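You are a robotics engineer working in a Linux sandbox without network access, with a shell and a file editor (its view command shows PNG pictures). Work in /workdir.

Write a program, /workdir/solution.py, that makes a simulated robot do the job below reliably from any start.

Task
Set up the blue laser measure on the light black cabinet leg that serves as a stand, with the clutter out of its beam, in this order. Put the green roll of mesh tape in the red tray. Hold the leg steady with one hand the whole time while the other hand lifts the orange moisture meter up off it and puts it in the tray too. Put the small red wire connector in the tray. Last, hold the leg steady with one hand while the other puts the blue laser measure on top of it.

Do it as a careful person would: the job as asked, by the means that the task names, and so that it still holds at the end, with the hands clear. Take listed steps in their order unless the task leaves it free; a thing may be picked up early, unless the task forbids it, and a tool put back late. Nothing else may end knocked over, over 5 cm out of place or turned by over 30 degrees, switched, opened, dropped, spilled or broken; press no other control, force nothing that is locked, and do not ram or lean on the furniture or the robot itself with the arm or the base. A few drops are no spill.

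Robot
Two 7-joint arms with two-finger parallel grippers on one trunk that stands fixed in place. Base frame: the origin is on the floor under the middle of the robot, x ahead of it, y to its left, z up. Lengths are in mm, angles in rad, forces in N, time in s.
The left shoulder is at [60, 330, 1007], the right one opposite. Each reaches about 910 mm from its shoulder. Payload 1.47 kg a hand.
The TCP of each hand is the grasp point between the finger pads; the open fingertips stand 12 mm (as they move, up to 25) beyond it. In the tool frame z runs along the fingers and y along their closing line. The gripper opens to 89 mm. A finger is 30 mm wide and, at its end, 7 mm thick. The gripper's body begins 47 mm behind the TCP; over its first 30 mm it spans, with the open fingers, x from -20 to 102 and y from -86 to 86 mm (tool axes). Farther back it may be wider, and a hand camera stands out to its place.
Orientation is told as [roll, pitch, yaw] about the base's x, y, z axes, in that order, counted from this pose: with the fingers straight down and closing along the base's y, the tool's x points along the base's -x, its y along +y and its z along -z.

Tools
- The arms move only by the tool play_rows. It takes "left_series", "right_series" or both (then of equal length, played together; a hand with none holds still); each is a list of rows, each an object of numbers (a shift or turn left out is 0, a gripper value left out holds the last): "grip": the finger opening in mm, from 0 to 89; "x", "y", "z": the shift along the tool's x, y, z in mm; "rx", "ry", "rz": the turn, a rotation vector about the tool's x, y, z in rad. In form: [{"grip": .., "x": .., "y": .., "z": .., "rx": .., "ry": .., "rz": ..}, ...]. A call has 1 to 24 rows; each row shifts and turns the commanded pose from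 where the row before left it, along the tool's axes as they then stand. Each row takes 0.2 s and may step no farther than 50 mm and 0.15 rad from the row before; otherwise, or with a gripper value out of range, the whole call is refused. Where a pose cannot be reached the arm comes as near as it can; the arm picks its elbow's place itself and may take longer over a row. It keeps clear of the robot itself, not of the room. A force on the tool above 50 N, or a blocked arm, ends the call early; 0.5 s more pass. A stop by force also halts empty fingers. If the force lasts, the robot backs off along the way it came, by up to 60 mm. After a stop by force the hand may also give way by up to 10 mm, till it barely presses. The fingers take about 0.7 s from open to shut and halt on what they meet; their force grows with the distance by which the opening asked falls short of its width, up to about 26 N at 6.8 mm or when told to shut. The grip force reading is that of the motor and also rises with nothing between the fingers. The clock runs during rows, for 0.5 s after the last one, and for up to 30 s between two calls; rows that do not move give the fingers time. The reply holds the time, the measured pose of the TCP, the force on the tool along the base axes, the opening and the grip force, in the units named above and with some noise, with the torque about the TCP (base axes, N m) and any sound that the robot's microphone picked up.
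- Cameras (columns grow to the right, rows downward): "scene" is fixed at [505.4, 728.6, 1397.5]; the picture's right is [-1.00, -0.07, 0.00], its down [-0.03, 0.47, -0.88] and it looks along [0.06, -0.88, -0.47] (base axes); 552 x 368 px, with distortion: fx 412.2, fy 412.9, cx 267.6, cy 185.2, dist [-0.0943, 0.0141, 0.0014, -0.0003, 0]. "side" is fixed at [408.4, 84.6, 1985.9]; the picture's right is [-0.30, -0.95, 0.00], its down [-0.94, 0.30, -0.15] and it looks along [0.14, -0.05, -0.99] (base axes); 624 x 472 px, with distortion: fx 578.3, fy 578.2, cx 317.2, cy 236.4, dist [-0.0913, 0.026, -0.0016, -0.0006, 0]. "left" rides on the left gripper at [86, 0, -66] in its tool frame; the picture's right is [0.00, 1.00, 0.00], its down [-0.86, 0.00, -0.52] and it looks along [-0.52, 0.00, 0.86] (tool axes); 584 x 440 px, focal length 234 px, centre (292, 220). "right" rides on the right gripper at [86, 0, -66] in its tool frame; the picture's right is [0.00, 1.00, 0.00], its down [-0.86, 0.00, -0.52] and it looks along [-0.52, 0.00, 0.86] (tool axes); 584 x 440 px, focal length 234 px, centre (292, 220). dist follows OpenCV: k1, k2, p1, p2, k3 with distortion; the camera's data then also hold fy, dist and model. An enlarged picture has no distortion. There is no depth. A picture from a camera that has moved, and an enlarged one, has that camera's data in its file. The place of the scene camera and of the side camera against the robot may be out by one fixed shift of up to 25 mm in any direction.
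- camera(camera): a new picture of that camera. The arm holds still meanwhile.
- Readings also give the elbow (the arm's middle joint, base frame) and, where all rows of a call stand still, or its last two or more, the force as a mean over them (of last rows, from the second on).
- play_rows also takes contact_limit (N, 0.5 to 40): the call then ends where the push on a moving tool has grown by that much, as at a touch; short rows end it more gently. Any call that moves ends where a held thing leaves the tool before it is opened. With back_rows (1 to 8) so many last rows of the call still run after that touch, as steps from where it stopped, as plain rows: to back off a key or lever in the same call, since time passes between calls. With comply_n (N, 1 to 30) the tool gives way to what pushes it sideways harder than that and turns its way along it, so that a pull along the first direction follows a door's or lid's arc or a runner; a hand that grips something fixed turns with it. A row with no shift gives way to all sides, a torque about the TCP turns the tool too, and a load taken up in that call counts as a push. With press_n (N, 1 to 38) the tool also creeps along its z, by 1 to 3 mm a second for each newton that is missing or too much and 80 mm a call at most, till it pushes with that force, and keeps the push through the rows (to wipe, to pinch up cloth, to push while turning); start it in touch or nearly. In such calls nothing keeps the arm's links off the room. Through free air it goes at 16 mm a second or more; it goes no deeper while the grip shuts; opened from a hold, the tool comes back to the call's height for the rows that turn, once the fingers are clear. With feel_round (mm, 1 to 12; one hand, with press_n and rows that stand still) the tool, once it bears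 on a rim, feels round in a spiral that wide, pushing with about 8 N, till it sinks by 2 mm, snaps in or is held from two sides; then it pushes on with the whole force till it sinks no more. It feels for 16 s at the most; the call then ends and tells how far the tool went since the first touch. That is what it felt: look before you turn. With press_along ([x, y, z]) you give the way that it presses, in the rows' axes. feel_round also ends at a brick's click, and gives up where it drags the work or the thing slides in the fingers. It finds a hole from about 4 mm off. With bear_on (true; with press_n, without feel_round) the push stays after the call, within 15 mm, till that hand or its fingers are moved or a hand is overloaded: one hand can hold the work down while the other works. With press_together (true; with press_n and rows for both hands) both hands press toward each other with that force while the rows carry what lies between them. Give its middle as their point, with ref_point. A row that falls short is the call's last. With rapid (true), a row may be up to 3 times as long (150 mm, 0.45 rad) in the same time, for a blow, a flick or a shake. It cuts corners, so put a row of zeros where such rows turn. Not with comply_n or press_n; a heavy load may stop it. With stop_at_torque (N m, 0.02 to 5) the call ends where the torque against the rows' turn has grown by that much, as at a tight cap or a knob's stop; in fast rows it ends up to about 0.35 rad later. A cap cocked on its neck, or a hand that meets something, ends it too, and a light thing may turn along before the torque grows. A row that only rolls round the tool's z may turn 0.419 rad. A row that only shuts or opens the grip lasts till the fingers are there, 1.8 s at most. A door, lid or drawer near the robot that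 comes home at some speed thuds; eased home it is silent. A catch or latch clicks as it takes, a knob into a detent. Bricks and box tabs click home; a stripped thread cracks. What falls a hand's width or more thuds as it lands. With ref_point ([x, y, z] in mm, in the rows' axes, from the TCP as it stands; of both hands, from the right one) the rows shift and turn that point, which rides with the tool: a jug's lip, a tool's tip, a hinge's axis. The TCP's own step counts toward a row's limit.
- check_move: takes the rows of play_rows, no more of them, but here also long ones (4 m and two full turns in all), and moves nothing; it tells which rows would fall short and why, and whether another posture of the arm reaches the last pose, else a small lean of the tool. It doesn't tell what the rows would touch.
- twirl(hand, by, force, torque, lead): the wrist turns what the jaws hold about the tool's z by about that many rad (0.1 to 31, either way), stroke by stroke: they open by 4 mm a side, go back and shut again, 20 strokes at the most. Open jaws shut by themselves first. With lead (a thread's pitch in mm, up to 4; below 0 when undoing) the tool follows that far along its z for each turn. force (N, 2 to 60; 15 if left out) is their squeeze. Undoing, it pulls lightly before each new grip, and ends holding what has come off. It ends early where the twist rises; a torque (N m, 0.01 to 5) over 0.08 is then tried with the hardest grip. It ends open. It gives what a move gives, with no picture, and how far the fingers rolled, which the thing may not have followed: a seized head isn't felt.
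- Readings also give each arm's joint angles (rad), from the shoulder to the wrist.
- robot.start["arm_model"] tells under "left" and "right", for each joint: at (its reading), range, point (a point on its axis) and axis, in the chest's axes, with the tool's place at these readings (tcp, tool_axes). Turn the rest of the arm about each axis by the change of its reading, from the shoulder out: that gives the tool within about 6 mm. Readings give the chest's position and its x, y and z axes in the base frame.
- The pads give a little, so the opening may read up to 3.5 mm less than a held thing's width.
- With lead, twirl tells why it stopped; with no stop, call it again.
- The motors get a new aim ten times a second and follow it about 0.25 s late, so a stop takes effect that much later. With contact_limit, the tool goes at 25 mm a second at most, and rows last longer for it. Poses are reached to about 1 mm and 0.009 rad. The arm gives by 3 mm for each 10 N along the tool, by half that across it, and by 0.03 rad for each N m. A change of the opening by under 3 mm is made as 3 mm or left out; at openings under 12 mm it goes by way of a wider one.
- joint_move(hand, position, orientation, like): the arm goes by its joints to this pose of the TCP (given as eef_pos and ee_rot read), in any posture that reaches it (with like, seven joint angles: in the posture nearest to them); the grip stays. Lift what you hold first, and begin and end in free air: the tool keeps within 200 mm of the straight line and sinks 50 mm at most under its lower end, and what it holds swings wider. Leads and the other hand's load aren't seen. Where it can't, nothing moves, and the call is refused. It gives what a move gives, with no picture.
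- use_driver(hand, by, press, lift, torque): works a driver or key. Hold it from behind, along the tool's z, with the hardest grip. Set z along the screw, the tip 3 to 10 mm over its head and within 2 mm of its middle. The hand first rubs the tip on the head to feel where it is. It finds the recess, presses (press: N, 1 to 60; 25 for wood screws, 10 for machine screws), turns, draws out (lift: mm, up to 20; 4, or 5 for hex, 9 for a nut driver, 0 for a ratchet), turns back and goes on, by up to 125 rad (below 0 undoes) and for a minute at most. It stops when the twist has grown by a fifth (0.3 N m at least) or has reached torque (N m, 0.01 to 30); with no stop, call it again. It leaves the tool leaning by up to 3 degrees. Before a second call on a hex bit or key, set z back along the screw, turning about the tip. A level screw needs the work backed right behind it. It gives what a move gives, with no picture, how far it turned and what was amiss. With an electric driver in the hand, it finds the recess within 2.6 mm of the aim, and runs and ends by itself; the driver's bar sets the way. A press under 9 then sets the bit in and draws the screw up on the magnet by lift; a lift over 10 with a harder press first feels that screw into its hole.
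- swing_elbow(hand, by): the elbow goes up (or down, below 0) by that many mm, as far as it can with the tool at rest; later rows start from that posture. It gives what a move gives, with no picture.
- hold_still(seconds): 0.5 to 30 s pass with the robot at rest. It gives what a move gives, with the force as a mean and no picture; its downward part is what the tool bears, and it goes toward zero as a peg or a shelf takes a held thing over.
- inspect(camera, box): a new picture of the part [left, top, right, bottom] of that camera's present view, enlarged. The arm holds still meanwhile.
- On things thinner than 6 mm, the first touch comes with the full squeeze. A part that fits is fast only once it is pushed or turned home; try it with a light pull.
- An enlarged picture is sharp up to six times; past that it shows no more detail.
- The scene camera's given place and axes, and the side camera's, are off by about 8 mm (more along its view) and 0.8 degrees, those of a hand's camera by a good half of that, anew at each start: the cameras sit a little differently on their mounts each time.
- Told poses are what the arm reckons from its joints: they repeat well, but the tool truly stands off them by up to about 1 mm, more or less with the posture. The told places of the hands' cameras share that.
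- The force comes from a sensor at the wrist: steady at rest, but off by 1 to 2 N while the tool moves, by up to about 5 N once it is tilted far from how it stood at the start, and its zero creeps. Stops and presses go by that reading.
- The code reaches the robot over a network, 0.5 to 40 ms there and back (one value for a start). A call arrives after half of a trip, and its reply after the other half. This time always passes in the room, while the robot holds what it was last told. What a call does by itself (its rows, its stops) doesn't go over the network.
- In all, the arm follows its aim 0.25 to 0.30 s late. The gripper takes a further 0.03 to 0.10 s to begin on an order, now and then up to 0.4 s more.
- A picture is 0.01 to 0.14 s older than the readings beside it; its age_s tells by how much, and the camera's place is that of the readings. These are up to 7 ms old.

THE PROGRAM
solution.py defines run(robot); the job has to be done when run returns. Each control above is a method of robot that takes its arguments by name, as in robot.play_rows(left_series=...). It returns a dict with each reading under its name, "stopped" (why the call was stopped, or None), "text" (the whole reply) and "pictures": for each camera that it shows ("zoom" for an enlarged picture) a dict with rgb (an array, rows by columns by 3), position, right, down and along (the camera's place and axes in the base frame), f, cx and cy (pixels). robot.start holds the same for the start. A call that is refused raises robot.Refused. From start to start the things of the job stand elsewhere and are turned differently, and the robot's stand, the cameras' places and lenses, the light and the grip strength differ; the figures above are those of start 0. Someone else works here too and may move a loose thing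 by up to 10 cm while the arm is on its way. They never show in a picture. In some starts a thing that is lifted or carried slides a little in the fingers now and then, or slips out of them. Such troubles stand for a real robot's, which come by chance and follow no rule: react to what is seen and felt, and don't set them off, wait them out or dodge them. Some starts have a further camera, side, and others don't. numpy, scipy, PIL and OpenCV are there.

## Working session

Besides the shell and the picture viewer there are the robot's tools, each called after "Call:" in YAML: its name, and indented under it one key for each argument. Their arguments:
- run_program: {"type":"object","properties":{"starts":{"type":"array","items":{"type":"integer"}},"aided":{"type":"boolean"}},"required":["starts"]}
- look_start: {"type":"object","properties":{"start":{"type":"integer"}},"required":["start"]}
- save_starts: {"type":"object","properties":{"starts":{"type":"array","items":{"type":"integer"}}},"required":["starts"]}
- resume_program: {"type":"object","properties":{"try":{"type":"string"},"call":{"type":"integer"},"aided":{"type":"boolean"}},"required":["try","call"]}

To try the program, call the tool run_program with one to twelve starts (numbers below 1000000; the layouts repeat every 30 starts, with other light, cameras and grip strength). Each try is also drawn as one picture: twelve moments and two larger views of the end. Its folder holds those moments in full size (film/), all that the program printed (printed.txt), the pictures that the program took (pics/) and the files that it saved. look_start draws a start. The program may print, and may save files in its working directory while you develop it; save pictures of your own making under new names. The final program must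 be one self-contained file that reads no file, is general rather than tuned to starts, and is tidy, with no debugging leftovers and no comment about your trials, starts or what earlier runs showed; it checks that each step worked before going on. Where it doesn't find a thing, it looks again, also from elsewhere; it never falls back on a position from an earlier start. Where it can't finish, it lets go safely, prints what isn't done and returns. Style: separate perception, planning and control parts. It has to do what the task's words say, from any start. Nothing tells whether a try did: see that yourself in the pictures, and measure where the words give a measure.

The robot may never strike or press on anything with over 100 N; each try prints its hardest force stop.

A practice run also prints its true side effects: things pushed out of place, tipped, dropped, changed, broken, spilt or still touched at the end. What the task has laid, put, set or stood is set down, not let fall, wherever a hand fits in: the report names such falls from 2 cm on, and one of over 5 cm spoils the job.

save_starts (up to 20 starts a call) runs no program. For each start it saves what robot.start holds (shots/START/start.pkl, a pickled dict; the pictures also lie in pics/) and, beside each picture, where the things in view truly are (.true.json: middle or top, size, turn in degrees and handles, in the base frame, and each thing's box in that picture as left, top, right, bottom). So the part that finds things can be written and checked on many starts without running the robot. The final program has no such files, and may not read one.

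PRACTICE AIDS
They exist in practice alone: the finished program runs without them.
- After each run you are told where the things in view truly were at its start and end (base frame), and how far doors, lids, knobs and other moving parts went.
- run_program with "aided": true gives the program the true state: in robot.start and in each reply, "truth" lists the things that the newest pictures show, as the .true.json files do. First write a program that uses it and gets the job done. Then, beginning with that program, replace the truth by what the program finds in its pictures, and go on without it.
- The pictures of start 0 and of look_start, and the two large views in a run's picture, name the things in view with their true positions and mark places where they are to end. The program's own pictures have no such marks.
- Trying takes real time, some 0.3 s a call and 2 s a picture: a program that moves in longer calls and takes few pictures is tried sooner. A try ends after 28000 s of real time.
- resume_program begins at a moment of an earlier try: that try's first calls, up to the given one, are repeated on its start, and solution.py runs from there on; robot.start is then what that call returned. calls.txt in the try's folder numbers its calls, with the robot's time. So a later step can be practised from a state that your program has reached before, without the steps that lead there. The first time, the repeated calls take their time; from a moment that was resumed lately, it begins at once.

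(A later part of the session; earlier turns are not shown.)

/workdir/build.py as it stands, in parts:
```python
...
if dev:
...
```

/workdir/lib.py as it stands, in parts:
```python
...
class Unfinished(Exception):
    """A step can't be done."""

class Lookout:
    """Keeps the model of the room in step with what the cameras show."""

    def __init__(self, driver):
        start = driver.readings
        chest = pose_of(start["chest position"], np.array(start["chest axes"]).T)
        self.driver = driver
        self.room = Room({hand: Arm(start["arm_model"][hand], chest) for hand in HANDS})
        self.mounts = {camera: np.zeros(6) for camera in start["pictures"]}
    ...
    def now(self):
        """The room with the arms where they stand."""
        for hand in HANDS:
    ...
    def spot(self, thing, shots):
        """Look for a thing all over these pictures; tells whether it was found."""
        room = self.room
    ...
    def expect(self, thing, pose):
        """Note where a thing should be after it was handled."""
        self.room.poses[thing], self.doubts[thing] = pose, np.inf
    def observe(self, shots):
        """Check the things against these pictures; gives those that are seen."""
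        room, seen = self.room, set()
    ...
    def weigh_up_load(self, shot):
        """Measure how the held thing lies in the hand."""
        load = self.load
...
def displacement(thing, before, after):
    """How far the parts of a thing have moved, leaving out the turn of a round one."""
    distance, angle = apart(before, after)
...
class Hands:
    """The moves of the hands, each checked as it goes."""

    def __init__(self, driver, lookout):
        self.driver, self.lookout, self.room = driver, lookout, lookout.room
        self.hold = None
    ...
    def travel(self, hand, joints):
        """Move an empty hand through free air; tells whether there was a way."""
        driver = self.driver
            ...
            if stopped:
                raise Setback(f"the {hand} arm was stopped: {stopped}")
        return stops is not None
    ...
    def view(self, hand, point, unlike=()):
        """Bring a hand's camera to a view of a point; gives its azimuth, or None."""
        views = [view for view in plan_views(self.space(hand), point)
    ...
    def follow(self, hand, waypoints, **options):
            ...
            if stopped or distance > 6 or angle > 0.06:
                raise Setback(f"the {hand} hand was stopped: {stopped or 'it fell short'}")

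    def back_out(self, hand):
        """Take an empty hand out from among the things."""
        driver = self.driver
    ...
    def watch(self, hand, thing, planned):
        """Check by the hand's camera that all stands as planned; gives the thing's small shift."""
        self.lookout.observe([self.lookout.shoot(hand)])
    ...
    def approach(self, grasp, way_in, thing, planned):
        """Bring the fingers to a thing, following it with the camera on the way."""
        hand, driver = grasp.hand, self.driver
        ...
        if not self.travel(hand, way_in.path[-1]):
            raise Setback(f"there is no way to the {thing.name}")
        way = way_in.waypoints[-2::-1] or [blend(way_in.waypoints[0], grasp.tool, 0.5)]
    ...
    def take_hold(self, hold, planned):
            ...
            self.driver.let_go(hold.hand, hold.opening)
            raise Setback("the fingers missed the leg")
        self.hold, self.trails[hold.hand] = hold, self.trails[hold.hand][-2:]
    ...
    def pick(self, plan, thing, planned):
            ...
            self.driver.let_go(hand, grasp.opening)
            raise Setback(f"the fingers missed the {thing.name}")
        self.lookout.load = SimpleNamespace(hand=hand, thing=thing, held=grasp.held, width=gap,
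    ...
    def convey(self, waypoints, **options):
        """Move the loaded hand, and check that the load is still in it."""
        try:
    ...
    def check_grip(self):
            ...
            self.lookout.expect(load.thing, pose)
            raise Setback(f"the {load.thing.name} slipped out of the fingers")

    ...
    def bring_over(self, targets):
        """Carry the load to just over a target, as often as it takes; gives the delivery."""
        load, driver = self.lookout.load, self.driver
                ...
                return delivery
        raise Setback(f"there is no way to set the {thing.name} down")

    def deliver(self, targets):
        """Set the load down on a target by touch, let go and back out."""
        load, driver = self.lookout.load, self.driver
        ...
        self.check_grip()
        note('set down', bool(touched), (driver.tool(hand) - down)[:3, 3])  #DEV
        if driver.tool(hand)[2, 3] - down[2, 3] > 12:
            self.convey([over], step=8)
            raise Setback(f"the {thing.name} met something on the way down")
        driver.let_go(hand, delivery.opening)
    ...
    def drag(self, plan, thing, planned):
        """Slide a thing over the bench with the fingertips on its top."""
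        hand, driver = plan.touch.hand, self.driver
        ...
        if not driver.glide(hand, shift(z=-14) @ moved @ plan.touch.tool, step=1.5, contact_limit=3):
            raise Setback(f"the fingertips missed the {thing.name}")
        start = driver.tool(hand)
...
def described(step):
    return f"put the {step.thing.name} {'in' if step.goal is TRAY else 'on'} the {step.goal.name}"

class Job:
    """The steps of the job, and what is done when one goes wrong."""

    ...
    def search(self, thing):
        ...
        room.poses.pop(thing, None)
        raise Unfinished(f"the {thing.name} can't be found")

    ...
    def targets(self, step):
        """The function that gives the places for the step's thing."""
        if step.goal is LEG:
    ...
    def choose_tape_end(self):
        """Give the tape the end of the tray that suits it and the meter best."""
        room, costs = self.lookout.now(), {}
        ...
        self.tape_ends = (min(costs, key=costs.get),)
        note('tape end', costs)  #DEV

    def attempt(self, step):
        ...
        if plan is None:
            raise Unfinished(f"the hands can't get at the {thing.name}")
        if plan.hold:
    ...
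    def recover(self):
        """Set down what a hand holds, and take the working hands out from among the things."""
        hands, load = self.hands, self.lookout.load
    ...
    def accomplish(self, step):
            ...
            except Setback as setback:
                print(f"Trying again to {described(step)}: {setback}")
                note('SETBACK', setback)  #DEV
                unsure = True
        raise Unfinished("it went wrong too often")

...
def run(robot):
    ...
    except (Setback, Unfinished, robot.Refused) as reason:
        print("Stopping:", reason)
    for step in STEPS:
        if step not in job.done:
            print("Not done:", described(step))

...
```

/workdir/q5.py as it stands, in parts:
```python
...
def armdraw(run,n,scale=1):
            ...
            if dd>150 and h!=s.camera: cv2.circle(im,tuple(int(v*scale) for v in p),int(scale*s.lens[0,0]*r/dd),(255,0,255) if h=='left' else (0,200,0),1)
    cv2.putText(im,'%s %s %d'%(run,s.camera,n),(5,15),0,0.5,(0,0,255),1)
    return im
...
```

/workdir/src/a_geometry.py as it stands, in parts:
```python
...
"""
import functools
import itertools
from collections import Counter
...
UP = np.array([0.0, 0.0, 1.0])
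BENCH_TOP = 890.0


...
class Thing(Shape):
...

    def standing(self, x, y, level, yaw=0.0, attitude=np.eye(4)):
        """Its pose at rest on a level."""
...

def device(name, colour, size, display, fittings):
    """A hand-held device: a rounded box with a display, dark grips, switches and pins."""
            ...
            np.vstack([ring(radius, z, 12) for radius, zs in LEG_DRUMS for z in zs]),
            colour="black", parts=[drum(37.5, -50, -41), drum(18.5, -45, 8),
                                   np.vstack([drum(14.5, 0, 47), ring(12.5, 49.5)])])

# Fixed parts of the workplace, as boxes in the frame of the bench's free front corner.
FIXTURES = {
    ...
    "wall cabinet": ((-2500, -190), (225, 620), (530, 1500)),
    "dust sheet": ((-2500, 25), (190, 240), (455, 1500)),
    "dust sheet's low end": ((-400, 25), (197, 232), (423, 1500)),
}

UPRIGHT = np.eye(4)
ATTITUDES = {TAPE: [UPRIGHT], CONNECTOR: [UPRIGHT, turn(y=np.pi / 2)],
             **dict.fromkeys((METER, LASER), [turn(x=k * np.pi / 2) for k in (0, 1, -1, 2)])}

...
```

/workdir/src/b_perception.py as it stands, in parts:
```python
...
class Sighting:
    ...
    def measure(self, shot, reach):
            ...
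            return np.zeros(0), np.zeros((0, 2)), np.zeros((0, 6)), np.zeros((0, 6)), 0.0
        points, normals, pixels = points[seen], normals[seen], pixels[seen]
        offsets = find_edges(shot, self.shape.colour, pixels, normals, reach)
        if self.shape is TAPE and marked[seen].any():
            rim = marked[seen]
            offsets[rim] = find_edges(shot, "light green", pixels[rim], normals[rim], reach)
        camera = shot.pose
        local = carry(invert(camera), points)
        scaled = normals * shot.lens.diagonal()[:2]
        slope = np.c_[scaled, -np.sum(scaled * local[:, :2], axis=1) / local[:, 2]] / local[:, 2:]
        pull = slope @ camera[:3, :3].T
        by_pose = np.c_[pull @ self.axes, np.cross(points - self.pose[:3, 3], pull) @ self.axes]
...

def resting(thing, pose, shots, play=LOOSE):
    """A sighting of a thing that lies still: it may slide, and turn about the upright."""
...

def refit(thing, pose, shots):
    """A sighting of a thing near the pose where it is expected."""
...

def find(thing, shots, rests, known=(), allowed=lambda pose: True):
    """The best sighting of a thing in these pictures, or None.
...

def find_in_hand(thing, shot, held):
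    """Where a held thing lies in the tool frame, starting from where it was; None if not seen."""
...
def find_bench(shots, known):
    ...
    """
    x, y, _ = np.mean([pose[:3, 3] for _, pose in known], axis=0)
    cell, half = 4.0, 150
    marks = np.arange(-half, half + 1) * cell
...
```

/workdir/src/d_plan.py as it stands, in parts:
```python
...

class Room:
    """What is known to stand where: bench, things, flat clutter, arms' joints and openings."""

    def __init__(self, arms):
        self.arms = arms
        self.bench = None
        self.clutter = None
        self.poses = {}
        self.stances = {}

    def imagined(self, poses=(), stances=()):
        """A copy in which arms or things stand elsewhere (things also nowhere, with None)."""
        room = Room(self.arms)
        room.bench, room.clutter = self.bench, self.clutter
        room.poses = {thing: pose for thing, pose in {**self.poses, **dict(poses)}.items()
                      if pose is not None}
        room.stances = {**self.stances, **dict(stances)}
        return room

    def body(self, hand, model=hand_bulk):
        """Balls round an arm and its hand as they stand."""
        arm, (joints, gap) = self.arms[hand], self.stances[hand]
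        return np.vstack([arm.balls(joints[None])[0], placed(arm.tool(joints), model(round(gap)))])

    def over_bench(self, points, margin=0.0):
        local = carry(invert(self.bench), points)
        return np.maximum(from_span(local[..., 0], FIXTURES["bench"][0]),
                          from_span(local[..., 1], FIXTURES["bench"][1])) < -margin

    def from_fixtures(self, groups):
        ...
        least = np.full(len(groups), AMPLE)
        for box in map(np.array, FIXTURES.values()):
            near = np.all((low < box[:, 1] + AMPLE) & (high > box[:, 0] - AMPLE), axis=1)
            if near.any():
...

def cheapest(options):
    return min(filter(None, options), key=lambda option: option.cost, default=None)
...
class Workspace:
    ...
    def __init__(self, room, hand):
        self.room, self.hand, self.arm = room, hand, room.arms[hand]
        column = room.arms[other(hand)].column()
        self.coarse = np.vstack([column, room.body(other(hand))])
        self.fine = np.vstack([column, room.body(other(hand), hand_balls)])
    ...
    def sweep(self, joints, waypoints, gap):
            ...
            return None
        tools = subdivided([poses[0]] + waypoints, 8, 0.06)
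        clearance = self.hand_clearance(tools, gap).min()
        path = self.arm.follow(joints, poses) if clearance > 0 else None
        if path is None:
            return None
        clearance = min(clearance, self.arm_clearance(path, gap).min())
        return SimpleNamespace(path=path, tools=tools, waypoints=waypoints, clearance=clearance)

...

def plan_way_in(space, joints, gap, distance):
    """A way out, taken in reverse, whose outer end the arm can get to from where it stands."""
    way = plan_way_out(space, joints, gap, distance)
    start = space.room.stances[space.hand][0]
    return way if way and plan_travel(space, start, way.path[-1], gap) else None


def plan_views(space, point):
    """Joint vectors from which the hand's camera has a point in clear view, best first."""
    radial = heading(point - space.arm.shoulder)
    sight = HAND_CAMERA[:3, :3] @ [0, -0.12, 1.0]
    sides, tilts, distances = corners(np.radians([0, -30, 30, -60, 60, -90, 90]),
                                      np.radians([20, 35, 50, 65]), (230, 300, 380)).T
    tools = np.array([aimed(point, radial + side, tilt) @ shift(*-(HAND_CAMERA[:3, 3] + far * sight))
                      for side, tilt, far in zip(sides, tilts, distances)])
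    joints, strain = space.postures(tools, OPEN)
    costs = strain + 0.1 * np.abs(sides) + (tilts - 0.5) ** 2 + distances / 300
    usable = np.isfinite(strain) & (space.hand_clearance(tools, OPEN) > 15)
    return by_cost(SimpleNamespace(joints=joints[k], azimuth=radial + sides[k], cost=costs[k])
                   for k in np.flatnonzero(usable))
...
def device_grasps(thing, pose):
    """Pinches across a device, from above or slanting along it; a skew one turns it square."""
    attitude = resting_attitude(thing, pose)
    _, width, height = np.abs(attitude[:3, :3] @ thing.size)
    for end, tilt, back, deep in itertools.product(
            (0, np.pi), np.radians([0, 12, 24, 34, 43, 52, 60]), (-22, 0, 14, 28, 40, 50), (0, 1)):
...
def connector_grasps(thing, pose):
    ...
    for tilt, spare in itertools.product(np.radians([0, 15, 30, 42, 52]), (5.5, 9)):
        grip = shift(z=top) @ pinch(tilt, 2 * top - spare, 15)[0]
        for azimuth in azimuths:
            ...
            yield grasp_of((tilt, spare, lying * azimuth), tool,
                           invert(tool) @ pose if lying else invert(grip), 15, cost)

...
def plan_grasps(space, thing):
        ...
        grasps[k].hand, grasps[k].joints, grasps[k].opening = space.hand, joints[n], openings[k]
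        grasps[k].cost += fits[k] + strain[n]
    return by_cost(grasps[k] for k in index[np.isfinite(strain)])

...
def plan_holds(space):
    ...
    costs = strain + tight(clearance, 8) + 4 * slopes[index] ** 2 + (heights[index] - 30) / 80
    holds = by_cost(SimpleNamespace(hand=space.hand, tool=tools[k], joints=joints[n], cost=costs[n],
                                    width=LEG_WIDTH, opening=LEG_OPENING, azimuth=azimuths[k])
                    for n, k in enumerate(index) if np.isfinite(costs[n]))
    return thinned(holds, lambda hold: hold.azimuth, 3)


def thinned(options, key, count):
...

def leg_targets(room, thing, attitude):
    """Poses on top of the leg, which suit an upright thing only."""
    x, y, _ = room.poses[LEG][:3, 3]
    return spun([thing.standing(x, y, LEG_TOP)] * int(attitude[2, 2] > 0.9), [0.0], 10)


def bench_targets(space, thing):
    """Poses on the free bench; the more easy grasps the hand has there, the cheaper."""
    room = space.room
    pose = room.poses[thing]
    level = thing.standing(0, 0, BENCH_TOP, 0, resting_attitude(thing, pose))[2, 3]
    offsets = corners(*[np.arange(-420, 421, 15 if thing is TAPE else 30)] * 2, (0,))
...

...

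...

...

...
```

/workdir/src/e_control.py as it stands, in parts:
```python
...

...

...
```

```bash
cd /workdir; cat > q6.py <<'E'
from rp import *
import glob
from scipy.optimize import least_squares
shots=[]
for run in sorted(glob.glob('runs/015_start*')):
    run=run[5:]
    for f in sorted(glob.glob(f'runs/{run}/s[0-9]*.pkl'))[10:70]:
        n=int(f[-7:-4]); d=pickle.load(open(f,'rb'))
        if d['camera'] not in HANDS or d['truth']['cabinet leg'] is None or d['load']: continue
        p=d['truth']['cabinet leg']
        if length(np.array(d['picture']['position'])-p[:3,3])>230: continue
        if 'moisture meter' in d['things'] and d['things']['moisture meter'][2,3]>990: continue
        s=load_shot(run,n); f=refit(LEG,p,[s])
        if f.in_view>0.7: shots.append((s,f.pose))
print(len(shots)); shots=shots[:24]
def parts(v): return [np.vstack([drum(v[0],-50,v[1]),ring(v[0]-2,v[1]+2)]),drum(v[2],-45,v[3]),np.vstack([drum(v[4],0,v[5]),ring(v[6],v[7])])]
def score(v,refit_=False):
    LEG.parts=parts(v); tot=[]
    for k,(s,p) in enumerate(shots):
        f=resting(LEG,p,[s],3.0)
        if refit_: adjust([f],(4,3)); shots[k]=(s,f.pose)
        o=f.measure(s,4)[0]; tot.append(np.mean(np.nan_to_num(np.exp(-o**2/2))))
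    return np.mean(tot)
v=np.array([37,-42,18,8,14.2,47,12.5,49.5]); 
for it in range(4):
    best=score(v,True); print(v,round(best,3))
    for i in range(8):
        for d in (-0.5,0.5) if i in (0,2,4,6,7) else (-1.5,1.5):
            while True:
                w=v.copy(); w[i]+=d; sc=score(w)
                if sc>best+1e-3: v,best=w,sc
                else: break
print(v,best)
E
python q6.py
```

```text
68
[ 37.  -42.   18.    8.   14.2  47.   12.5  49.5] 0.548
[ 37.5 -42.   18.5   8.   13.7  47.   12.5  49.5] 0.65
[ 37.5 -42.   18.5   8.   13.7  47.   12.5  49. ] 0.674
[ 37.5 -42.   18.5   8.   13.7  47.   12.5  49. ] 0.679
[ 37.5 -42.   18.5   8.   13.7  47.   12.5  49. ] 0.6792980456083245
```

```bash
cd /workdir; python - <<'E'
from ed import F
f=F('a_geometry.py')
f.rep('''            colour="black", parts=[''','''# Fixed parts''','''            colour="black", parts=[np.vstack([drum(37.5, -50, -42), ring(35.5, -40)]),
                                   drum(18.5, -45, 8),
                                   np.vstack([drum(13.7, 0, 47), ring(12.5, 49)])])

''')
f.rep('''    "dust sheet": (''','''}

UPRIGHT''','''    "dust sheet": ((-2500, 25), (190, 240), (455, 1500)),
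    "dust sheet's hem": ((-400, 10), (200, 230), (440, 1500)),
    "dust sheet's low point": ((-400, -50), (200, 230), (421, 1500)),
''')
f.save()

f=F('b_perception.py')
f.sub('''        points, normals, pixels = points[seen], normals[seen], pixels[seen]
        offsets = find_edges(shot, self.shape.colour, pixels, normals, reach)
        if self.shape is TAPE and marked[seen].any():
            rim = marked[seen]
            offsets[rim] = find_edges(shot, "light green", pixels[rim], normals[rim], reach)
        camera = shot.pose
        local = carry(invert(camera), points)
        scaled = normals * shot.lens.diagonal()[:2]
''','''        points, normals, pixels = points[seen], normals[seen], pixels[seen]
        camera = shot.pose
        local = carry(invert(camera), points)
        stride = np.clip(0.8 * shot.lens[0, 0] / local[:, 2].mean(), 1, 2)
        offsets = find_edges(shot, self.shape.colour, pixels, stride * normals, reach)
        if self.shape is TAPE and marked[seen].any():
            rim = marked[seen]
            offsets[rim] = find_edges(shot, "light green", pixels[rim], stride * normals[rim], reach)
        scaled = normals * shot.lens.diagonal()[:2] / stride
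''').save()
E
python ev.py 015_start6 015_start10 015_start4 015_start9 2>&1 | cut -c1-170
```

```text
cabinet leg     hand=0 n= 46 sup min/5/50: 0.76 0.77 0.95 | err 50/95/max 0.9 1.8 2.0 | wrong sup 50/95/max 0.04 0.24 0.26 ['start4:24', 'start4:12'] 015_start6:32
cabinet leg     hand=1 n= 57 sup min/5/50: 0.42 0.47 0.80 | err 50/95/max 1.0 2.3 4.5 | wrong sup 50/95/max 0.05 0.12 0.14 ['tart10:23', 'tart10:36'] 015_start10:49
laser measure   hand=0 n= 41 sup min/5/50: 0.53 0.55 0.73 | err 50/95/max 2.8 4.3 4.4 | wrong sup 50/95/max 0.04 0.17 0.19 ['tart10:45', 'tart10:52'] 015_start4:23
laser measure   hand=1 n= 50 sup min/5/50: 0.20 0.31 0.88 | err 50/95/max 0.7 2.2 2.4 | wrong sup 50/95/max 0.04 0.21 0.26 ['start9:41', 'start6:40'] 015_start6:21
mesh tape       hand=0 n= 48 sup min/5/50: 0.40 0.67 0.86 | err 50/95/max 1.2 1.5 1.6 | wrong sup 50/95/max 0.14 0.25 0.34 ['start9:11', 'tart10:11'] 015_start6:31
mesh tape       hand=1 n= 59 sup min/5/50: 0.13 0.75 0.91 | err 50/95/max 0.8 3.6 5.7 | wrong sup 50/95/max 0.05 0.22 0.36 ['start9:22', 'start9:21'] 015_start10:21
moisture meter  hand=0 n= 46 sup min/5/50: 0.46 0.53 0.84 | err 50/95/max 0.9 1.8 1.9 | wrong sup 50/95/max 0.10 0.40 0.56 ['tart10:20', 'start6:31'] 015_start4:49
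moisture meter  hand=1 n= 49 sup min/5/50: 0.44 0.59 0.94 | err 50/95/max 0.7 2.3 3.4 | wrong sup 50/95/max 0.06 0.24 0.27 ['tart10:23', 'start6:23'] 015_start6:21
red tray        hand=0 n= 20 sup min/5/50: 0.17 0.18 0.65 | err 50/95/max 1.1 2.5 2.6 | wrong sup 50/95/max 0.14 0.31 0.32 ['start4:49', 'start4:36'] 015_start10:51
red tray        hand=1 n= 41 sup min/5/50: 0.19 0.33 0.79 | err 50/95/max 1.8 3.8 3.9 | wrong sup 50/95/max 0.07 0.38 0.56 ['start6:13', 'tart10:23'] 015_start10:58
wire connector  hand=0 n= 29 sup min/5/50: 0.00 0.00 0.59 | err 50/95/max 1.2 2.1 2.6 | wrong sup 50/95/max 0.00 0.03 0.09 ['tart10:39', 'start4:49'] 015_start9:19
wire connector  hand=1 n= 43 sup min/5/50: 0.15 0.32 0.73 | err 50/95/max 0.8 1.9 2.1 | wrong sup 50/95/max 0.00 0.18 0.20 ['start4:57', 'tart10:57'] 015_start4:57
```

```bash
cd /workdir; cat > q7.py <<'E'
from show import *
import glob
ims=[]
for run in sorted(glob.glob('runs/015_start*')):
    run=run[5:]; c=[]
    for f in sorted(glob.glob(f'runs/{run}/s[0-9]*.pkl'))[25:]:
        d=pickle.load(open(f,'rb')); p=d['truth']['wire connector']; t=d['things'].get('red tray')
        if p is None or t is None or d['load']=='wire connector' or from_box((invert(t)@p)[:3,3],*TRAY_INSIDE)>0: continue
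        s=load_shot(run,int(f[-7:-4])); px,dp=s.project(p[None,:3,3])
        if s.shows(px,20)[0]: c.append((dp[0]/s.lens[0,0],s,px[0]))
    for _,s,px in sorted(c,key=lambda x:x[0])[:2]:
        im=cv2.getRectSubPix((s.rgb*255).astype(np.uint8)[...,::-1].copy(),(100,100),tuple(map(float,px)))
        im=cv2.resize(im,None,fx=2.4,fy=2.4,interpolation=cv2.INTER_CUBIC); cv2.putText(im,'%s %s %d'%(run[9:],s.camera,s.number),(5,15),0,0.5,(0,255,255),1); ims.append(im)
sheet(ims,5)
E
python q7.py
```

```text
(no output)
```

View /workdir/v/show.png

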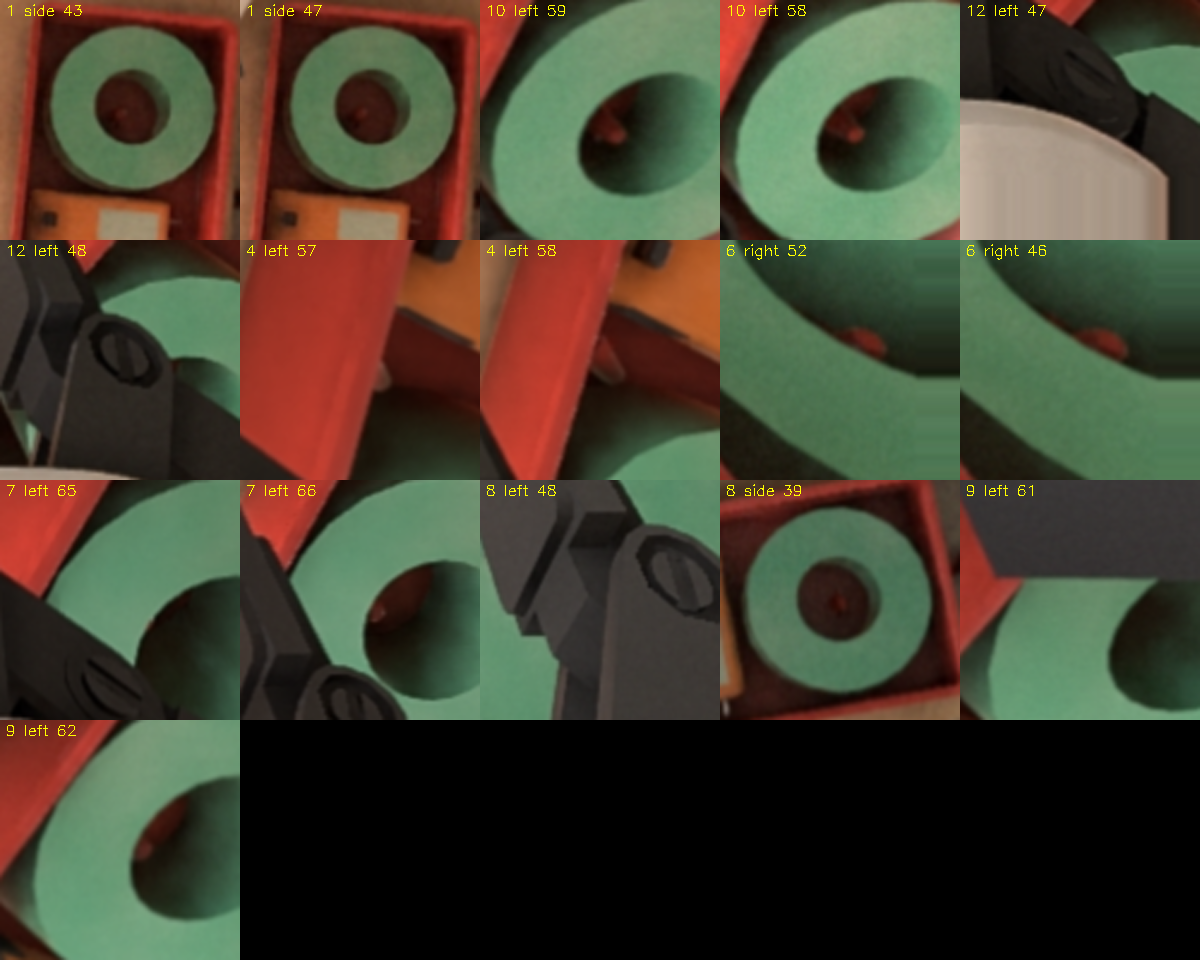

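```bash
cd /workdir; python - <<'E'
from ed import F
f=F('b_perception.py')
f.rep('def resting(thing','def refit(','''def leans(thing, pose):
    return resting_attitude(thing, pose)[2, :3] @ pose[2, :3] < 0.997 and thing is not CONNECTOR


def resting(thing, pose, shots, play=LOOSE):
    """A sighting of a thing that lies still: it may slide, and turn about the upright."""
    spin = min(1.0, play / thing.radius)
    if leans(thing, pose):
        return Sighting(thing, pose, shots, np.repeat((play, spin), 3))
    spins = not (thing.round and abs(pose[2, 2]) > 0.9)
    return Sighting(thing, pose, shots, (play, play, FIXED, FIXED, FIXED, spin if spins else FIXED))


''')
f.rep('def find(thing','def find_in_hand','''def favour(sighting):
    """The merit of a sighting, and a bonus if the thing stands as it usually does."""
    return merit(sighting) + 0.25 * (sighting.pose[2, 2] > 0.997)


def taken_up(shot, known):
    """The pixels of known things; what lies on the tape still shows against it."""
    hidden = np.zeros(shot.size[::-1], np.uint8)
    for thing, pose in known.items():
        hidden |= shot.silhouette(thing.parts, pose, grow=2) * (thing is not TAPE)
    if TAPE in known:
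        hole = shot.silhouette([TAPE.mark], known[TAPE], grow=2)
        hidden &= 1 - (shot.silhouette([TAPE.face], known[TAPE], grow=-2) & (1 - hole))
    return hidden


def leaning(sighting):
    """Sightings of a thing that leans on something, grown from one of it lying flat."""
    shots, pose = sighting.shots, sighting.pose
    ray = (shots[0].pose - pose)[:3, 3]
    for tilt, rise in itertools.product([(0, 0), (0.4, 0), (-0.4, 0), (0, 0.4), (0, -0.4)], (10, 35)):
        start = pose_of(pose[:3, 3] + ray * rise / ray[2], (pose @ turn(*tilt))[:3, :3])
        found = Sighting(sighting.shape, start, shots, np.repeat((30, 0.4), 3))
        adjust([found], (24, 16, 12, 8, 5, 3, 3))
        if -6 < sighting.shape.foot(found.pose) - BENCH_TOP < 75:
            yield found


def find(thing, shots, rests, known=None, allowed=lambda pose: True, may_lean=False):
    """The best sighting of a thing in these pictures, or None.

    rests lists the (level, attitude) pairs to try; known holds the poses of things that
    could be taken for it.
    """
    found = []
    for shot in shots:
        hidden = taken_up(shot, known or {})
        for level, attitude in rests:
            for pose in filter(allowed, guesses(shot, thing, level, attitude, hidden)):
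                sighting = resting(thing, pose, [shot])
                adjust([sighting], (5, 3, 3) if thing is CONNECTOR else (16, 12, 8, 5, 3))
                sighting.shots = shots
                adjust([sighting], (5, 3, 3))
                found.append(sighting)
    found.sort(key=favour, reverse=True)
    if may_lean and found and merit(found[0]) < 0.7:
        rivals = [one for flat in found[:4] for one in leaning(flat)]
        found += [one for one in rivals if merit(one) > max(merit(found[0]) + 0.15, 0.6)]
        found.sort(key=merit if len(found) and rivals and found[-1] in rivals else favour, reverse=True)
    return next((sighting for sighting in found if merit(sighting) > 0.42), None)


''')
f.sub('''    if may_lean and found and merit(found[0]) < 0.7:
        rivals = [one for flat in found[:4] for one in leaning(flat)]
        found += [one for one in rivals if merit(one) > max(merit(found[0]) + 0.15, 0.6)]
        found.sort(key=merit if len(found) and rivals and found[-1] in rivals else favour, reverse=True)
''','''    if may_lean and found and merit(found[0]) < 0.7:
        rival = max((one for flat in found[:4] for one in leaning(flat)), key=merit, default=None)
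        if rival is not None and merit(rival) > max(merit(found[0]) + 0.15, 0.55):
            return rival
''')
f.sub('''    x, y, _ = np.mean([pose[:3, 3] for _, pose in known], axis=0)
''','''    if not known:
        return None
    x, y, _ = np.mean([pose[:3, 3] for _, pose in known], axis=0)
''')
f.save()

f=F('a_geometry.py')
f.rep('    def standing(self','def device(','''    def foot(self, poses):
        """The height of its lowest point in a pose (or in a stack of poses)."""
        return carry(poses, np.vstack(self.parts))[..., 2].min(axis=-1)

    def standing(self, x, y, level, yaw=0.0, attitude=UPRIGHT):
        """Its pose at rest on a level."""
        return shift(x, y, level - self.foot(attitude)) @ turn(z=yaw) @ attitude


''')
f.sub('''UPRIGHT = np.eye(4)
ATTITUDES = {TAPE: [UPRIGHT], CONNECTOR: [UPRIGHT, turn(y=np.pi / 2)],
''','''ATTITUDES = {**dict.fromkeys((TRAY, LEG, TAPE), [UPRIGHT]), CONNECTOR: [UPRIGHT, turn(y=np.pi / 2)],
''')
f.sub('''BENCH_TOP = 890.0
''','''UPRIGHT = np.eye(4)
BENCH_TOP = 890.0
''')
f.save()

f=F('d_plan.py')
f.rep('class Room:','    def body(','''class Room:
    """What is known to stand where: bench, things, flat clutter, arms' joints and openings.

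    headroom is kept free under what hangs overhead; mishaps counts the grasps that went wrong.
    """

    def __init__(self, arms):
        self.arms = arms
        self.bench = None
        self.clutter = None
        self.poses = {}
        self.stances = {}
        self.headroom = 0.0
        self.mishaps = Counter()

    def imagined(self, poses=(), stances=()):
        """A copy in which arms or things stand elsewhere (things also nowhere, with None)."""
        room = copy.copy(self)
        room.poses = {thing: pose for thing, pose in {**self.poses, **dict(poses)}.items()
                      if pose is not None}
        room.stances = {**self.stances, **dict(stances)}
        return room

    def lowered(self, headroom):
        room = self.imagined()
        room.headroom = headroom
        return room

''')
f.sub('''        for box in map(np.array, FIXTURES.values()):
''','''        for box in np.array(list(FIXTURES.values()), float):
            box[2, 0] -= self.headroom
''')
f.sub('''        column = room.arms[other(hand)].column()
''','''        self.joints, self.gap = room.stances[hand]
        column = room.arms[other(hand)].column()
''')
f.rep('''        tools = subdivided([poses[0]] + waypoints, 8, 0.06)
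''','''        return SimpleNamespace(path=path''','''        tools = subdivided([poses[0]] + waypoints, 8, 0.06)
        clearance = eased(self.hand_clearance(tools, gap), tools).min()
        path = self.arm.follow(joints, poses) if clearance > 0 else None
        if path is None:
            return None
        clearance = min(clearance, eased(self.arm_clearance(path, gap), poses).min())
''')
f.sub('''def cheapest(options):''','''def eased(clearances, poses):
    """Clearances along a way, with what is lacking at its start forgiven for the first 60 mm."""
    covered = np.r_[0, np.cumsum(apart(poses[1:], poses[:-1])[0])]
    return clearances + max(0, 1.5 - clearances[0]) * np.clip(2 - covered / 30, 0, 1)


def cheapest(options):''')
f.rep('def plan_way_in(','def plan_views','''def plan_way_in(space, joints, gap, distance):
    """A way out, taken in reverse, whose outer end the arm can get to from where it stands.

    Where there is room, that end lies higher than the things, in case one of them is moved.
    """
    way = plan_way_out(space, joints, gap, distance)
    if way is None:
        return None
    rise = LEG_TOP - bounds(placed(way.waypoints[-1], hand_balls(round(gap))))[0][2]
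    higher = rise > 25 and space.sweep(
        joints, way.waypoints + [shift(z=rise) @ way.waypoints[-1]], gap)
    if higher and higher.clearance > way.clearance - 0.5:
        higher.cost = way.cost
        if plan_travel(space, space.joints, higher.path[-1], gap):
            return higher
    return way if plan_travel(space, space.joints, way.path[-1], gap) else None


''')
f.sub('''pinch(tilt, 2 * top - spare, 15)[0]''','''pinch(tilt, 2 * top - spare, 17)[0]''')
f.sub('''else invert(grip), 15, cost)''','''else invert(grip), 18, cost)''')
f.sub('''        grasps[k].cost += fits[k] + strain[n]
''','''        grasps[k].cost += fits[k] + strain[n] + space.room.mishaps[space.hand, grasps[k].kind]
''')
f.sub('''    holds = by_cost(SimpleNamespace(hand=space.hand, tool=tools[k], joints=joints[n], cost=costs[n],
                                    width=LEG_WIDTH, opening=LEG_OPENING, azimuth=azimuths[k])
                    for n, k in enumerate(index) if np.isfinite(costs[n]))
    return thinned(holds, lambda hold: hold.azimuth, 3)
''','''    holds = by_cost(SimpleNamespace(hand=space.hand, tool=tools[k], joints=joints[n],
                                    width=LEG_WIDTH, opening=LEG_OPENING, kind=azimuths[k],
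                                    cost=costs[n] + space.room.mishaps[space.hand, azimuths[k]])
                    for n, k in enumerate(index) if np.isfinite(costs[n]))
    return thinned(holds, lambda hold: hold.kind, 3)
''')
f.sub('pair.hold.azimuth','pair.hold.kind')
f.rep('def leg_targets','def bench_targets','''def leg_targets(room, thing, attitude):
    """Poses on top of the leg; none for a thing that would lie on its keys."""
    x, y, _ = room.poses[LEG][:3, 3]
    count = int(attitude[2, 2] > -0.5)
    return spun([thing.standing(x, y, LEG_TOP, 0, attitude)] * count, np.zeros(count), 10)


''')
f.sub('''    level = thing.standing(0, 0, BENCH_TOP, 0, resting_attitude(thing, pose))[2, 3]
''','''    flat = thing.standing(0, 0, BENCH_TOP, heading(pose[:, 0]), resting_attitude(thing, pose))
''')
f.sub('''* [1, 1, 0] + level * UP''','''* [1, 1, 0] + flat[:3, 3]''')
f.sub('''    poses = np.array([pose_of(place, pose[:3, :3]) for place in places])''','''    poses = np.array([pose_of(place, flat[:3, :3]) for place in places])''')
f.sub('''    flat = thing.standing(0, 0, BENCH_TOP, heading(pose[:, 0]), resting_attitude(thing, pose))
''','''    attitude = resting_attitude(thing, pose)
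    flat = thing.standing(0, 0, BENCH_TOP, heading((pose @ invert(attitude))[:, 0]), attitude)
''')
f.sub('def plan_releases(space, thing, held, width, targets, now):','def plan_releases(space, thing, held, width, targets, now, thorough=False):')
f.sub('''    for short, pitch in ((0, 0), (5, 0), (0, 0.1), (10, 0), (0, 0.18), (15, 0), (0, 0.25)):
        if not len(index) or len(releases) > 8:
''','''    easings = [(0, 0), (5, 0), (0, 0.1), (10, 0), (0, 0.18), (14, 0), (0, 0.25)]
    for short, pitch in easings + [(7, 0.15), (18, 0)] * thorough:
        if not len(index) or len(releases) > (40 if thorough else 8):
''')
f.sub('''        feet = [carry(stack, thing.skin)[..., 2].min(axis=1) for stack in (poses[index], ends)]
        falls = feet[0] - feet[1] + short
''','''        falls = thing.foot(poses[index]) - thing.foot(ends) + short
''')
f.sub('''        clearance = space.hand_clearance(tools[kept], width + 8)
        kept, clearance = kept[clearance > 1.5], clearance[clearance > 1.5]
''','''        clearance = space.hand_clearance(tools[kept], width + 8)
        kept, clearance = (values[clearance > 1.5 - thorough] for values in (kept, clearance))
''')
f.sub('def plan_carry(space, joints, thing, held, width, release):','def plan_carry(space, joints, thing, held, width, release, thorough):')
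f.sub('''    foot = carry(tool @ held, thing.skin)[:, 2].min()
    goal_foot = carry(release.tool @ held, thing.skin)[:, 2].min()
''','''    foot, goal_foot = thing.foot(tool @ held), thing.foot(release.tool @ held)
''')
f.rep('''    levels = np.unique(np.maximum(BENCH_TOP''','''    overs =''','''    heights = np.array([22, 74, 86, 114, 145] + [67, 100, 108, 128] * thorough)
    levels = np.unique(np.maximum(BENCH_TOP + heights + 8 * (thing is TAPE), lowest))
''')
f.rep('''    for level, drawn, aside, late in''','''        waypoints = [start''','''    ways = list(itertools.product(levels, (0, 40), (0, 90, -90), (0.5,), (0, 1)))
    if thorough:
        ways += list(itertools.product(levels, (0, 80), (0, 50, 140), (0.25, 0.75), (-1, 1)))
    for level, drawn, aside, share, early in ways:
        start = shift(*(max(level - foot, 0) * UP + drawn * inward)) @ tool
        over = shift(z=level - goal_foot) @ release.tool
        halfway = shift(*(aside * inward)) @ blend(start, over, share)
        if early:
            halfway[2, 3] = (max if early > 0 else min)(start[2, 3], over[2, 3])
''')
f.rep('def plan_delivery(','''        if any(np.all''','''def plan_delivery(space, joints, thing, held, width, targets, tries, thorough=False):
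    """How to bring a held thing onto a target and get the hand out; None if there's no way."""
    tried = []
    now = space.arm.tool(joints)
    for release in plan_releases(space, thing, held, width, targets, now, thorough):
''')
f.sub('plan_carry(space, joints, thing, held, width, release)\n','plan_carry(space, joints, thing, held, width, release, thorough)\n')
f.sub('def taken_up(grasp, release, model)','def room_needed(grasp, release, model)')
f.sub('taken_up(','room_needed(')
f.sub('''                plan.then = then  #DEV
''','''                plan.then = then
''')
f.sub('''                plan.then = then
                plan.cost += (then.cost if then else 20) + (planner is plan_alone)
                plan.targets = targets
''','''                plan.then, plan.targets = then, targets
                plan.cost += (then.cost if then else 20) + (planner is plan_alone)
''')
f.sub('''pose[2, 2] < 0.98 or pose[2, 3] > LEG_TOP or not len(index)''','''pose[2, 2] < 0.997 or thing.foot(pose) > BENCH_TOP + 2 or not len(index)''')
f.save()
F('a_geometry.py').sub('import functools\n','import copy\nimport functools\n').save()
E
cat > src/f_task.py <<'E'


# ======================================================================================
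# The task
# ======================================================================================

class Setback(Exception):
    """Something went wrong; the step starts again from a fresh look."""


class Moved(Setback):
    """A thing is not where the plan has it."""


class Unfinished(Exception):
    """A step can't be done."""


def displacement(thing, before, after):
    """How far the parts of a thing have moved, leaving out the turn of a round one."""
    distance, angle = apart(before, after)
    if thing.round:
        angle = length(after[:3, 2] - before[:3, 2])
    return distance + angle * thing.radius


class Lookout:
    """Keeps the model of the room in step with what the cameras show.

    doubts tells how far each thing's place may be off, lost holds the things that are not
    where the model has them, fallen those that have slipped, and load is the thing in a hand.
    """

    def __init__(self, driver):
        start = driver.readings
        chest = pose_of(start["chest position"], np.array(start["chest axes"]).T)
        self.driver = driver
        self.room = Room({hand: Arm(start["arm_model"][hand], chest) for hand in HANDS})
        self.mounts = {camera: np.zeros(6) for camera in start["pictures"]}
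        self.fixed_cameras = [camera for camera in start["pictures"] if camera not in HANDS]
        self.doubts = {}
        self.lost = set()
        self.fallen = set()
        self.load = None

    def now(self):
        """The room with the arms where they stand."""
        driver = self.driver
        for hand, arm in self.room.arms.items():
            joints, _ = arm.solve(driver.tool(hand)[None], driver.joints(hand)[None], rounds=3)
            self.room.stances[hand] = joints[0], driver.gap(hand)
        return self.room

    def shoot(self, camera, picture=None):
        room, load = self.now(), self.load
        things = dict(room.poses)
        if load:
            things[load.thing] = self.driver.tool(load.hand) @ load.held
        bodies = np.vstack([room.body(hand) for hand in HANDS if hand != camera])
        gap = self.driver.gap(camera) if camera in HANDS else None
        picture = picture or self.driver.picture(camera)
        shot = Shot(camera, picture, self.mounts, gap, bodies, things, room.bench)
        keep_shot(self, shot, picture)  #DEV
        return shot

    def shoot_fixed(self):
        return [self.shoot(camera) for camera in self.fixed_cameras]

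    def take_stock(self, shots):
        """Find the large things and the bench, and correct the cameras' mounts on them."""
        room = self.room
        for thing in (TRAY, METER, TAPE, LASER):
            if thing not in room.poses:
                rests = [(LEG_TOP if thing is METER else BENCH_TOP, UPRIGHT)]
                found = filter(None, (find(thing, [shot], rests) for shot in shots))
                best = max(found, default=None,
                           key=lambda one: merit(one) + 0.3 * (one.shots[0].camera != "scene"))
                room.poses.update({thing: best.pose} if best else {})
        if METER in room.poses and LEG not in room.poses:
            room.poses[LEG] = LEG.standing(*room.poses[METER][:2, 3], BENCH_TOP)
        for sighting in align_cameras(shots, room.poses.items()):
            room.poses[sighting.shape] = sighting.pose
        bench = find_bench(shots, room.poses.items())
        room.bench = room.bench if bench is None else bench
        note('bench', room.bench[:2, 3], np.degrees(heading(room.bench[:, 0])), {c: m * [1, 1, 1, 57.3, 57.3, 57.3] for c, m in self.mounts.items()})  #DEV

    def over_tray(self, pose, margin=0.0):
        tray = self.room.poses.get(TRAY)
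        return tray is not None and from_box((invert(tray) @ pose)[:3, 3], *TRAY_INSIDE) < margin

    def spot(self, thing, shots):
        """Look for a thing all over these pictures; tells whether it was found."""
        poses = self.room.poses
        bearers = {BENCH_TOP: None}
        if TRAY in poses and thing in (TAPE, METER, LASER):
            bearers[TRAY_FLOOR] = TRAY
        if LEG in poses and thing in (METER, LASER):
            bearers[LEG_TOP] = LEG
        if TAPE in poses and thing in self.fallen - {TAPE}:
            bearers[poses[TAPE][2, 3] + TAPE.size[2] / 2] = TAPE

        def allowed(pose):
            bearer = bearers[min(bearers, key=lambda level: abs(level - thing.foot(pose)))]
            if bearer in (LEG, TAPE):
                return length((pose - poses[bearer])[:2, 3]) < (130 if bearer is LEG else 80)
            return (self.room.over_bench(pose[None, :3, 3], -15)[0]
                    and (TRAY_FLOOR not in bearers or self.over_tray(pose) == (bearer is TRAY)))

        attitudes = ATTITUDES[thing] if thing in self.fallen or thing is CONNECTOR else [UPRIGHT]
        known = {one: pose for one, pose in poses.items()
                 if thing is CONNECTOR and one in (TRAY, LASER, METER, TAPE)}
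        close = all(shot.camera in HANDS for shot in shots)
        found = find(thing, shots, list(itertools.product(bearers, attitudes)), known, allowed,
                     may_lean=close and thing in self.fallen - {CONNECTOR})
        note_sight(self, 'spot', thing, shots, found)  #DEV
        if found is not None:
            self.record(found)
        return found is not None

    def record(self, sighting):
        """Note where a thing is seen; what lies in the tray goes with it."""
        poses, thing, pose = self.room.poses, sighting.shape, sighting.pose
        if thing is TRAY and TRAY in poses:
            pose = pose @ turn(z=np.pi * (pose[:3, 0] @ poses[TRAY][:3, 0] < 0))
            if displacement(TRAY, poses[TRAY], pose) > 15:
                for one in [one for one in poses if one is not TRAY and self.over_tray(poses[one])]:
                    self.expect(one, pose @ invert(poses[TRAY]) @ poses[one])
        poses[thing], self.doubts[thing] = pose, doubt(sighting)
        self.lost.discard(thing)

    def expect(self, thing, pose):
        """Note where a thing should be after it was handled."""
        self.room.poses[thing], self.doubts[thing] = pose, np.inf
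        self.lost.discard(thing)

    def observe(self, shots):
        """Check the things against these pictures; gives those that are seen."""
        poses, seen = self.room.poses, set()
        for thing in list(poses):
            if thing is CONNECTOR and self.over_tray(poses[thing]):
                continue
            sighting = refit(thing, poses[thing], shots)
            if sighting.in_view < 0.15:
                continue
            note_sight(self, 'fit', thing, shots, sighting)  #DEV
            clear_view = sighting.in_view > 0.45 and doubt(sighting) < (
                4 if shots[0].camera in HANDS else 10)
            if sighting.support > 0.38:
                seen.add(thing)
                moved = displacement(thing, poses[thing], sighting.pose)
                if sighting.in_view > 0.3 and sighting.support > 0.45 and doubt(sighting) < max(
                        1.3 * self.doubts.get(thing, 2.5), moved / 2.5):
                    self.record(sighting)
            elif clear_view and self.spot(thing, shots):
                seen.add(thing)
            elif clear_view:
                self.lost.add(thing)
        self.lost -= seen
        return seen

    def weigh_up_load(self, shot):
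        """Measure how the held thing lies in the hand."""
        load = self.load
        held = None if load.thing is CONNECTOR else find_in_hand(load.thing, shot, load.held)
        if held is not None:
            load.held = held
            shot.things[load.thing] = shot.tool @ held

    def lose_load(self):
        """Note that the held thing has fallen, somewhere under the hand."""
        load, self.load = self.load, None
        x, y, _ = (self.driver.tool(load.hand) @ load.held)[:3, 3]
        self.expect(load.thing, load.thing.standing(x, y, BENCH_TOP))
        self.lost.add(load.thing)
        self.fallen.add(load.thing)


class Hands:
    """The moves of the hands, each checked as it goes.

    hold is the grasp of the hand that steadies the leg; trails are the ways the hands came in.
    """

    def __init__(self, driver, lookout):
        self.driver, self.lookout, self.room = driver, lookout, lookout.room
        self.hold = None
        self.trails = {hand: [] for hand in HANDS}

    def space(self, hand):
        return Workspace(self.lookout.now(), hand)

    def free(self):
        return [hand for hand in HANDS if not (self.hold and self.hold.hand == hand)]

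    def travel(self, hand, joints):
        """Move an empty hand through free air; tells whether there was a way."""
        space = self.space(hand)
        if apart(self.driver.tool(hand), space.arm.tool(joints))[0] < 5 and np.allclose(
                space.joints, joints, atol=0.15):
            return True
        stops = plan_travel(space, space.joints, joints, space.gap)
        note('no way') if stops is None else None  #DEV
        for stop in stops or ():
            self.trails[hand] = []
            stopped = self.driver.swing(hand, space.arm, stop)
            if stopped:
                raise Setback(f"the {hand} arm was stopped: {stopped}")
        return stops is not None

    def park(self, *hands):
        for hand in hands:
            home = home_joints(self.room.arms[hand], hand)
            if not self.travel(hand, home):
                self.back_out(hand)
            if self.travel(hand, home):
                self.driver.set_gap(hand, OPEN)

    def view(self, hand, point, unlike=()):
        """Bring a hand's camera to a view of a point; gives its azimuth, or None."""
        views = [view for view in plan_views(self.space(hand), point)
                 if all(abs(wrap(view.azimuth - azimuth)) > 0.9 for azimuth in unlike)]
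        for view in views[:4]:
            if self.travel(hand, view.joints):
                self.driver.set_gap(hand, OPEN)
                return view.azimuth
        return None

    def follow(self, hand, waypoints, **options):
        for waypoint in waypoints:
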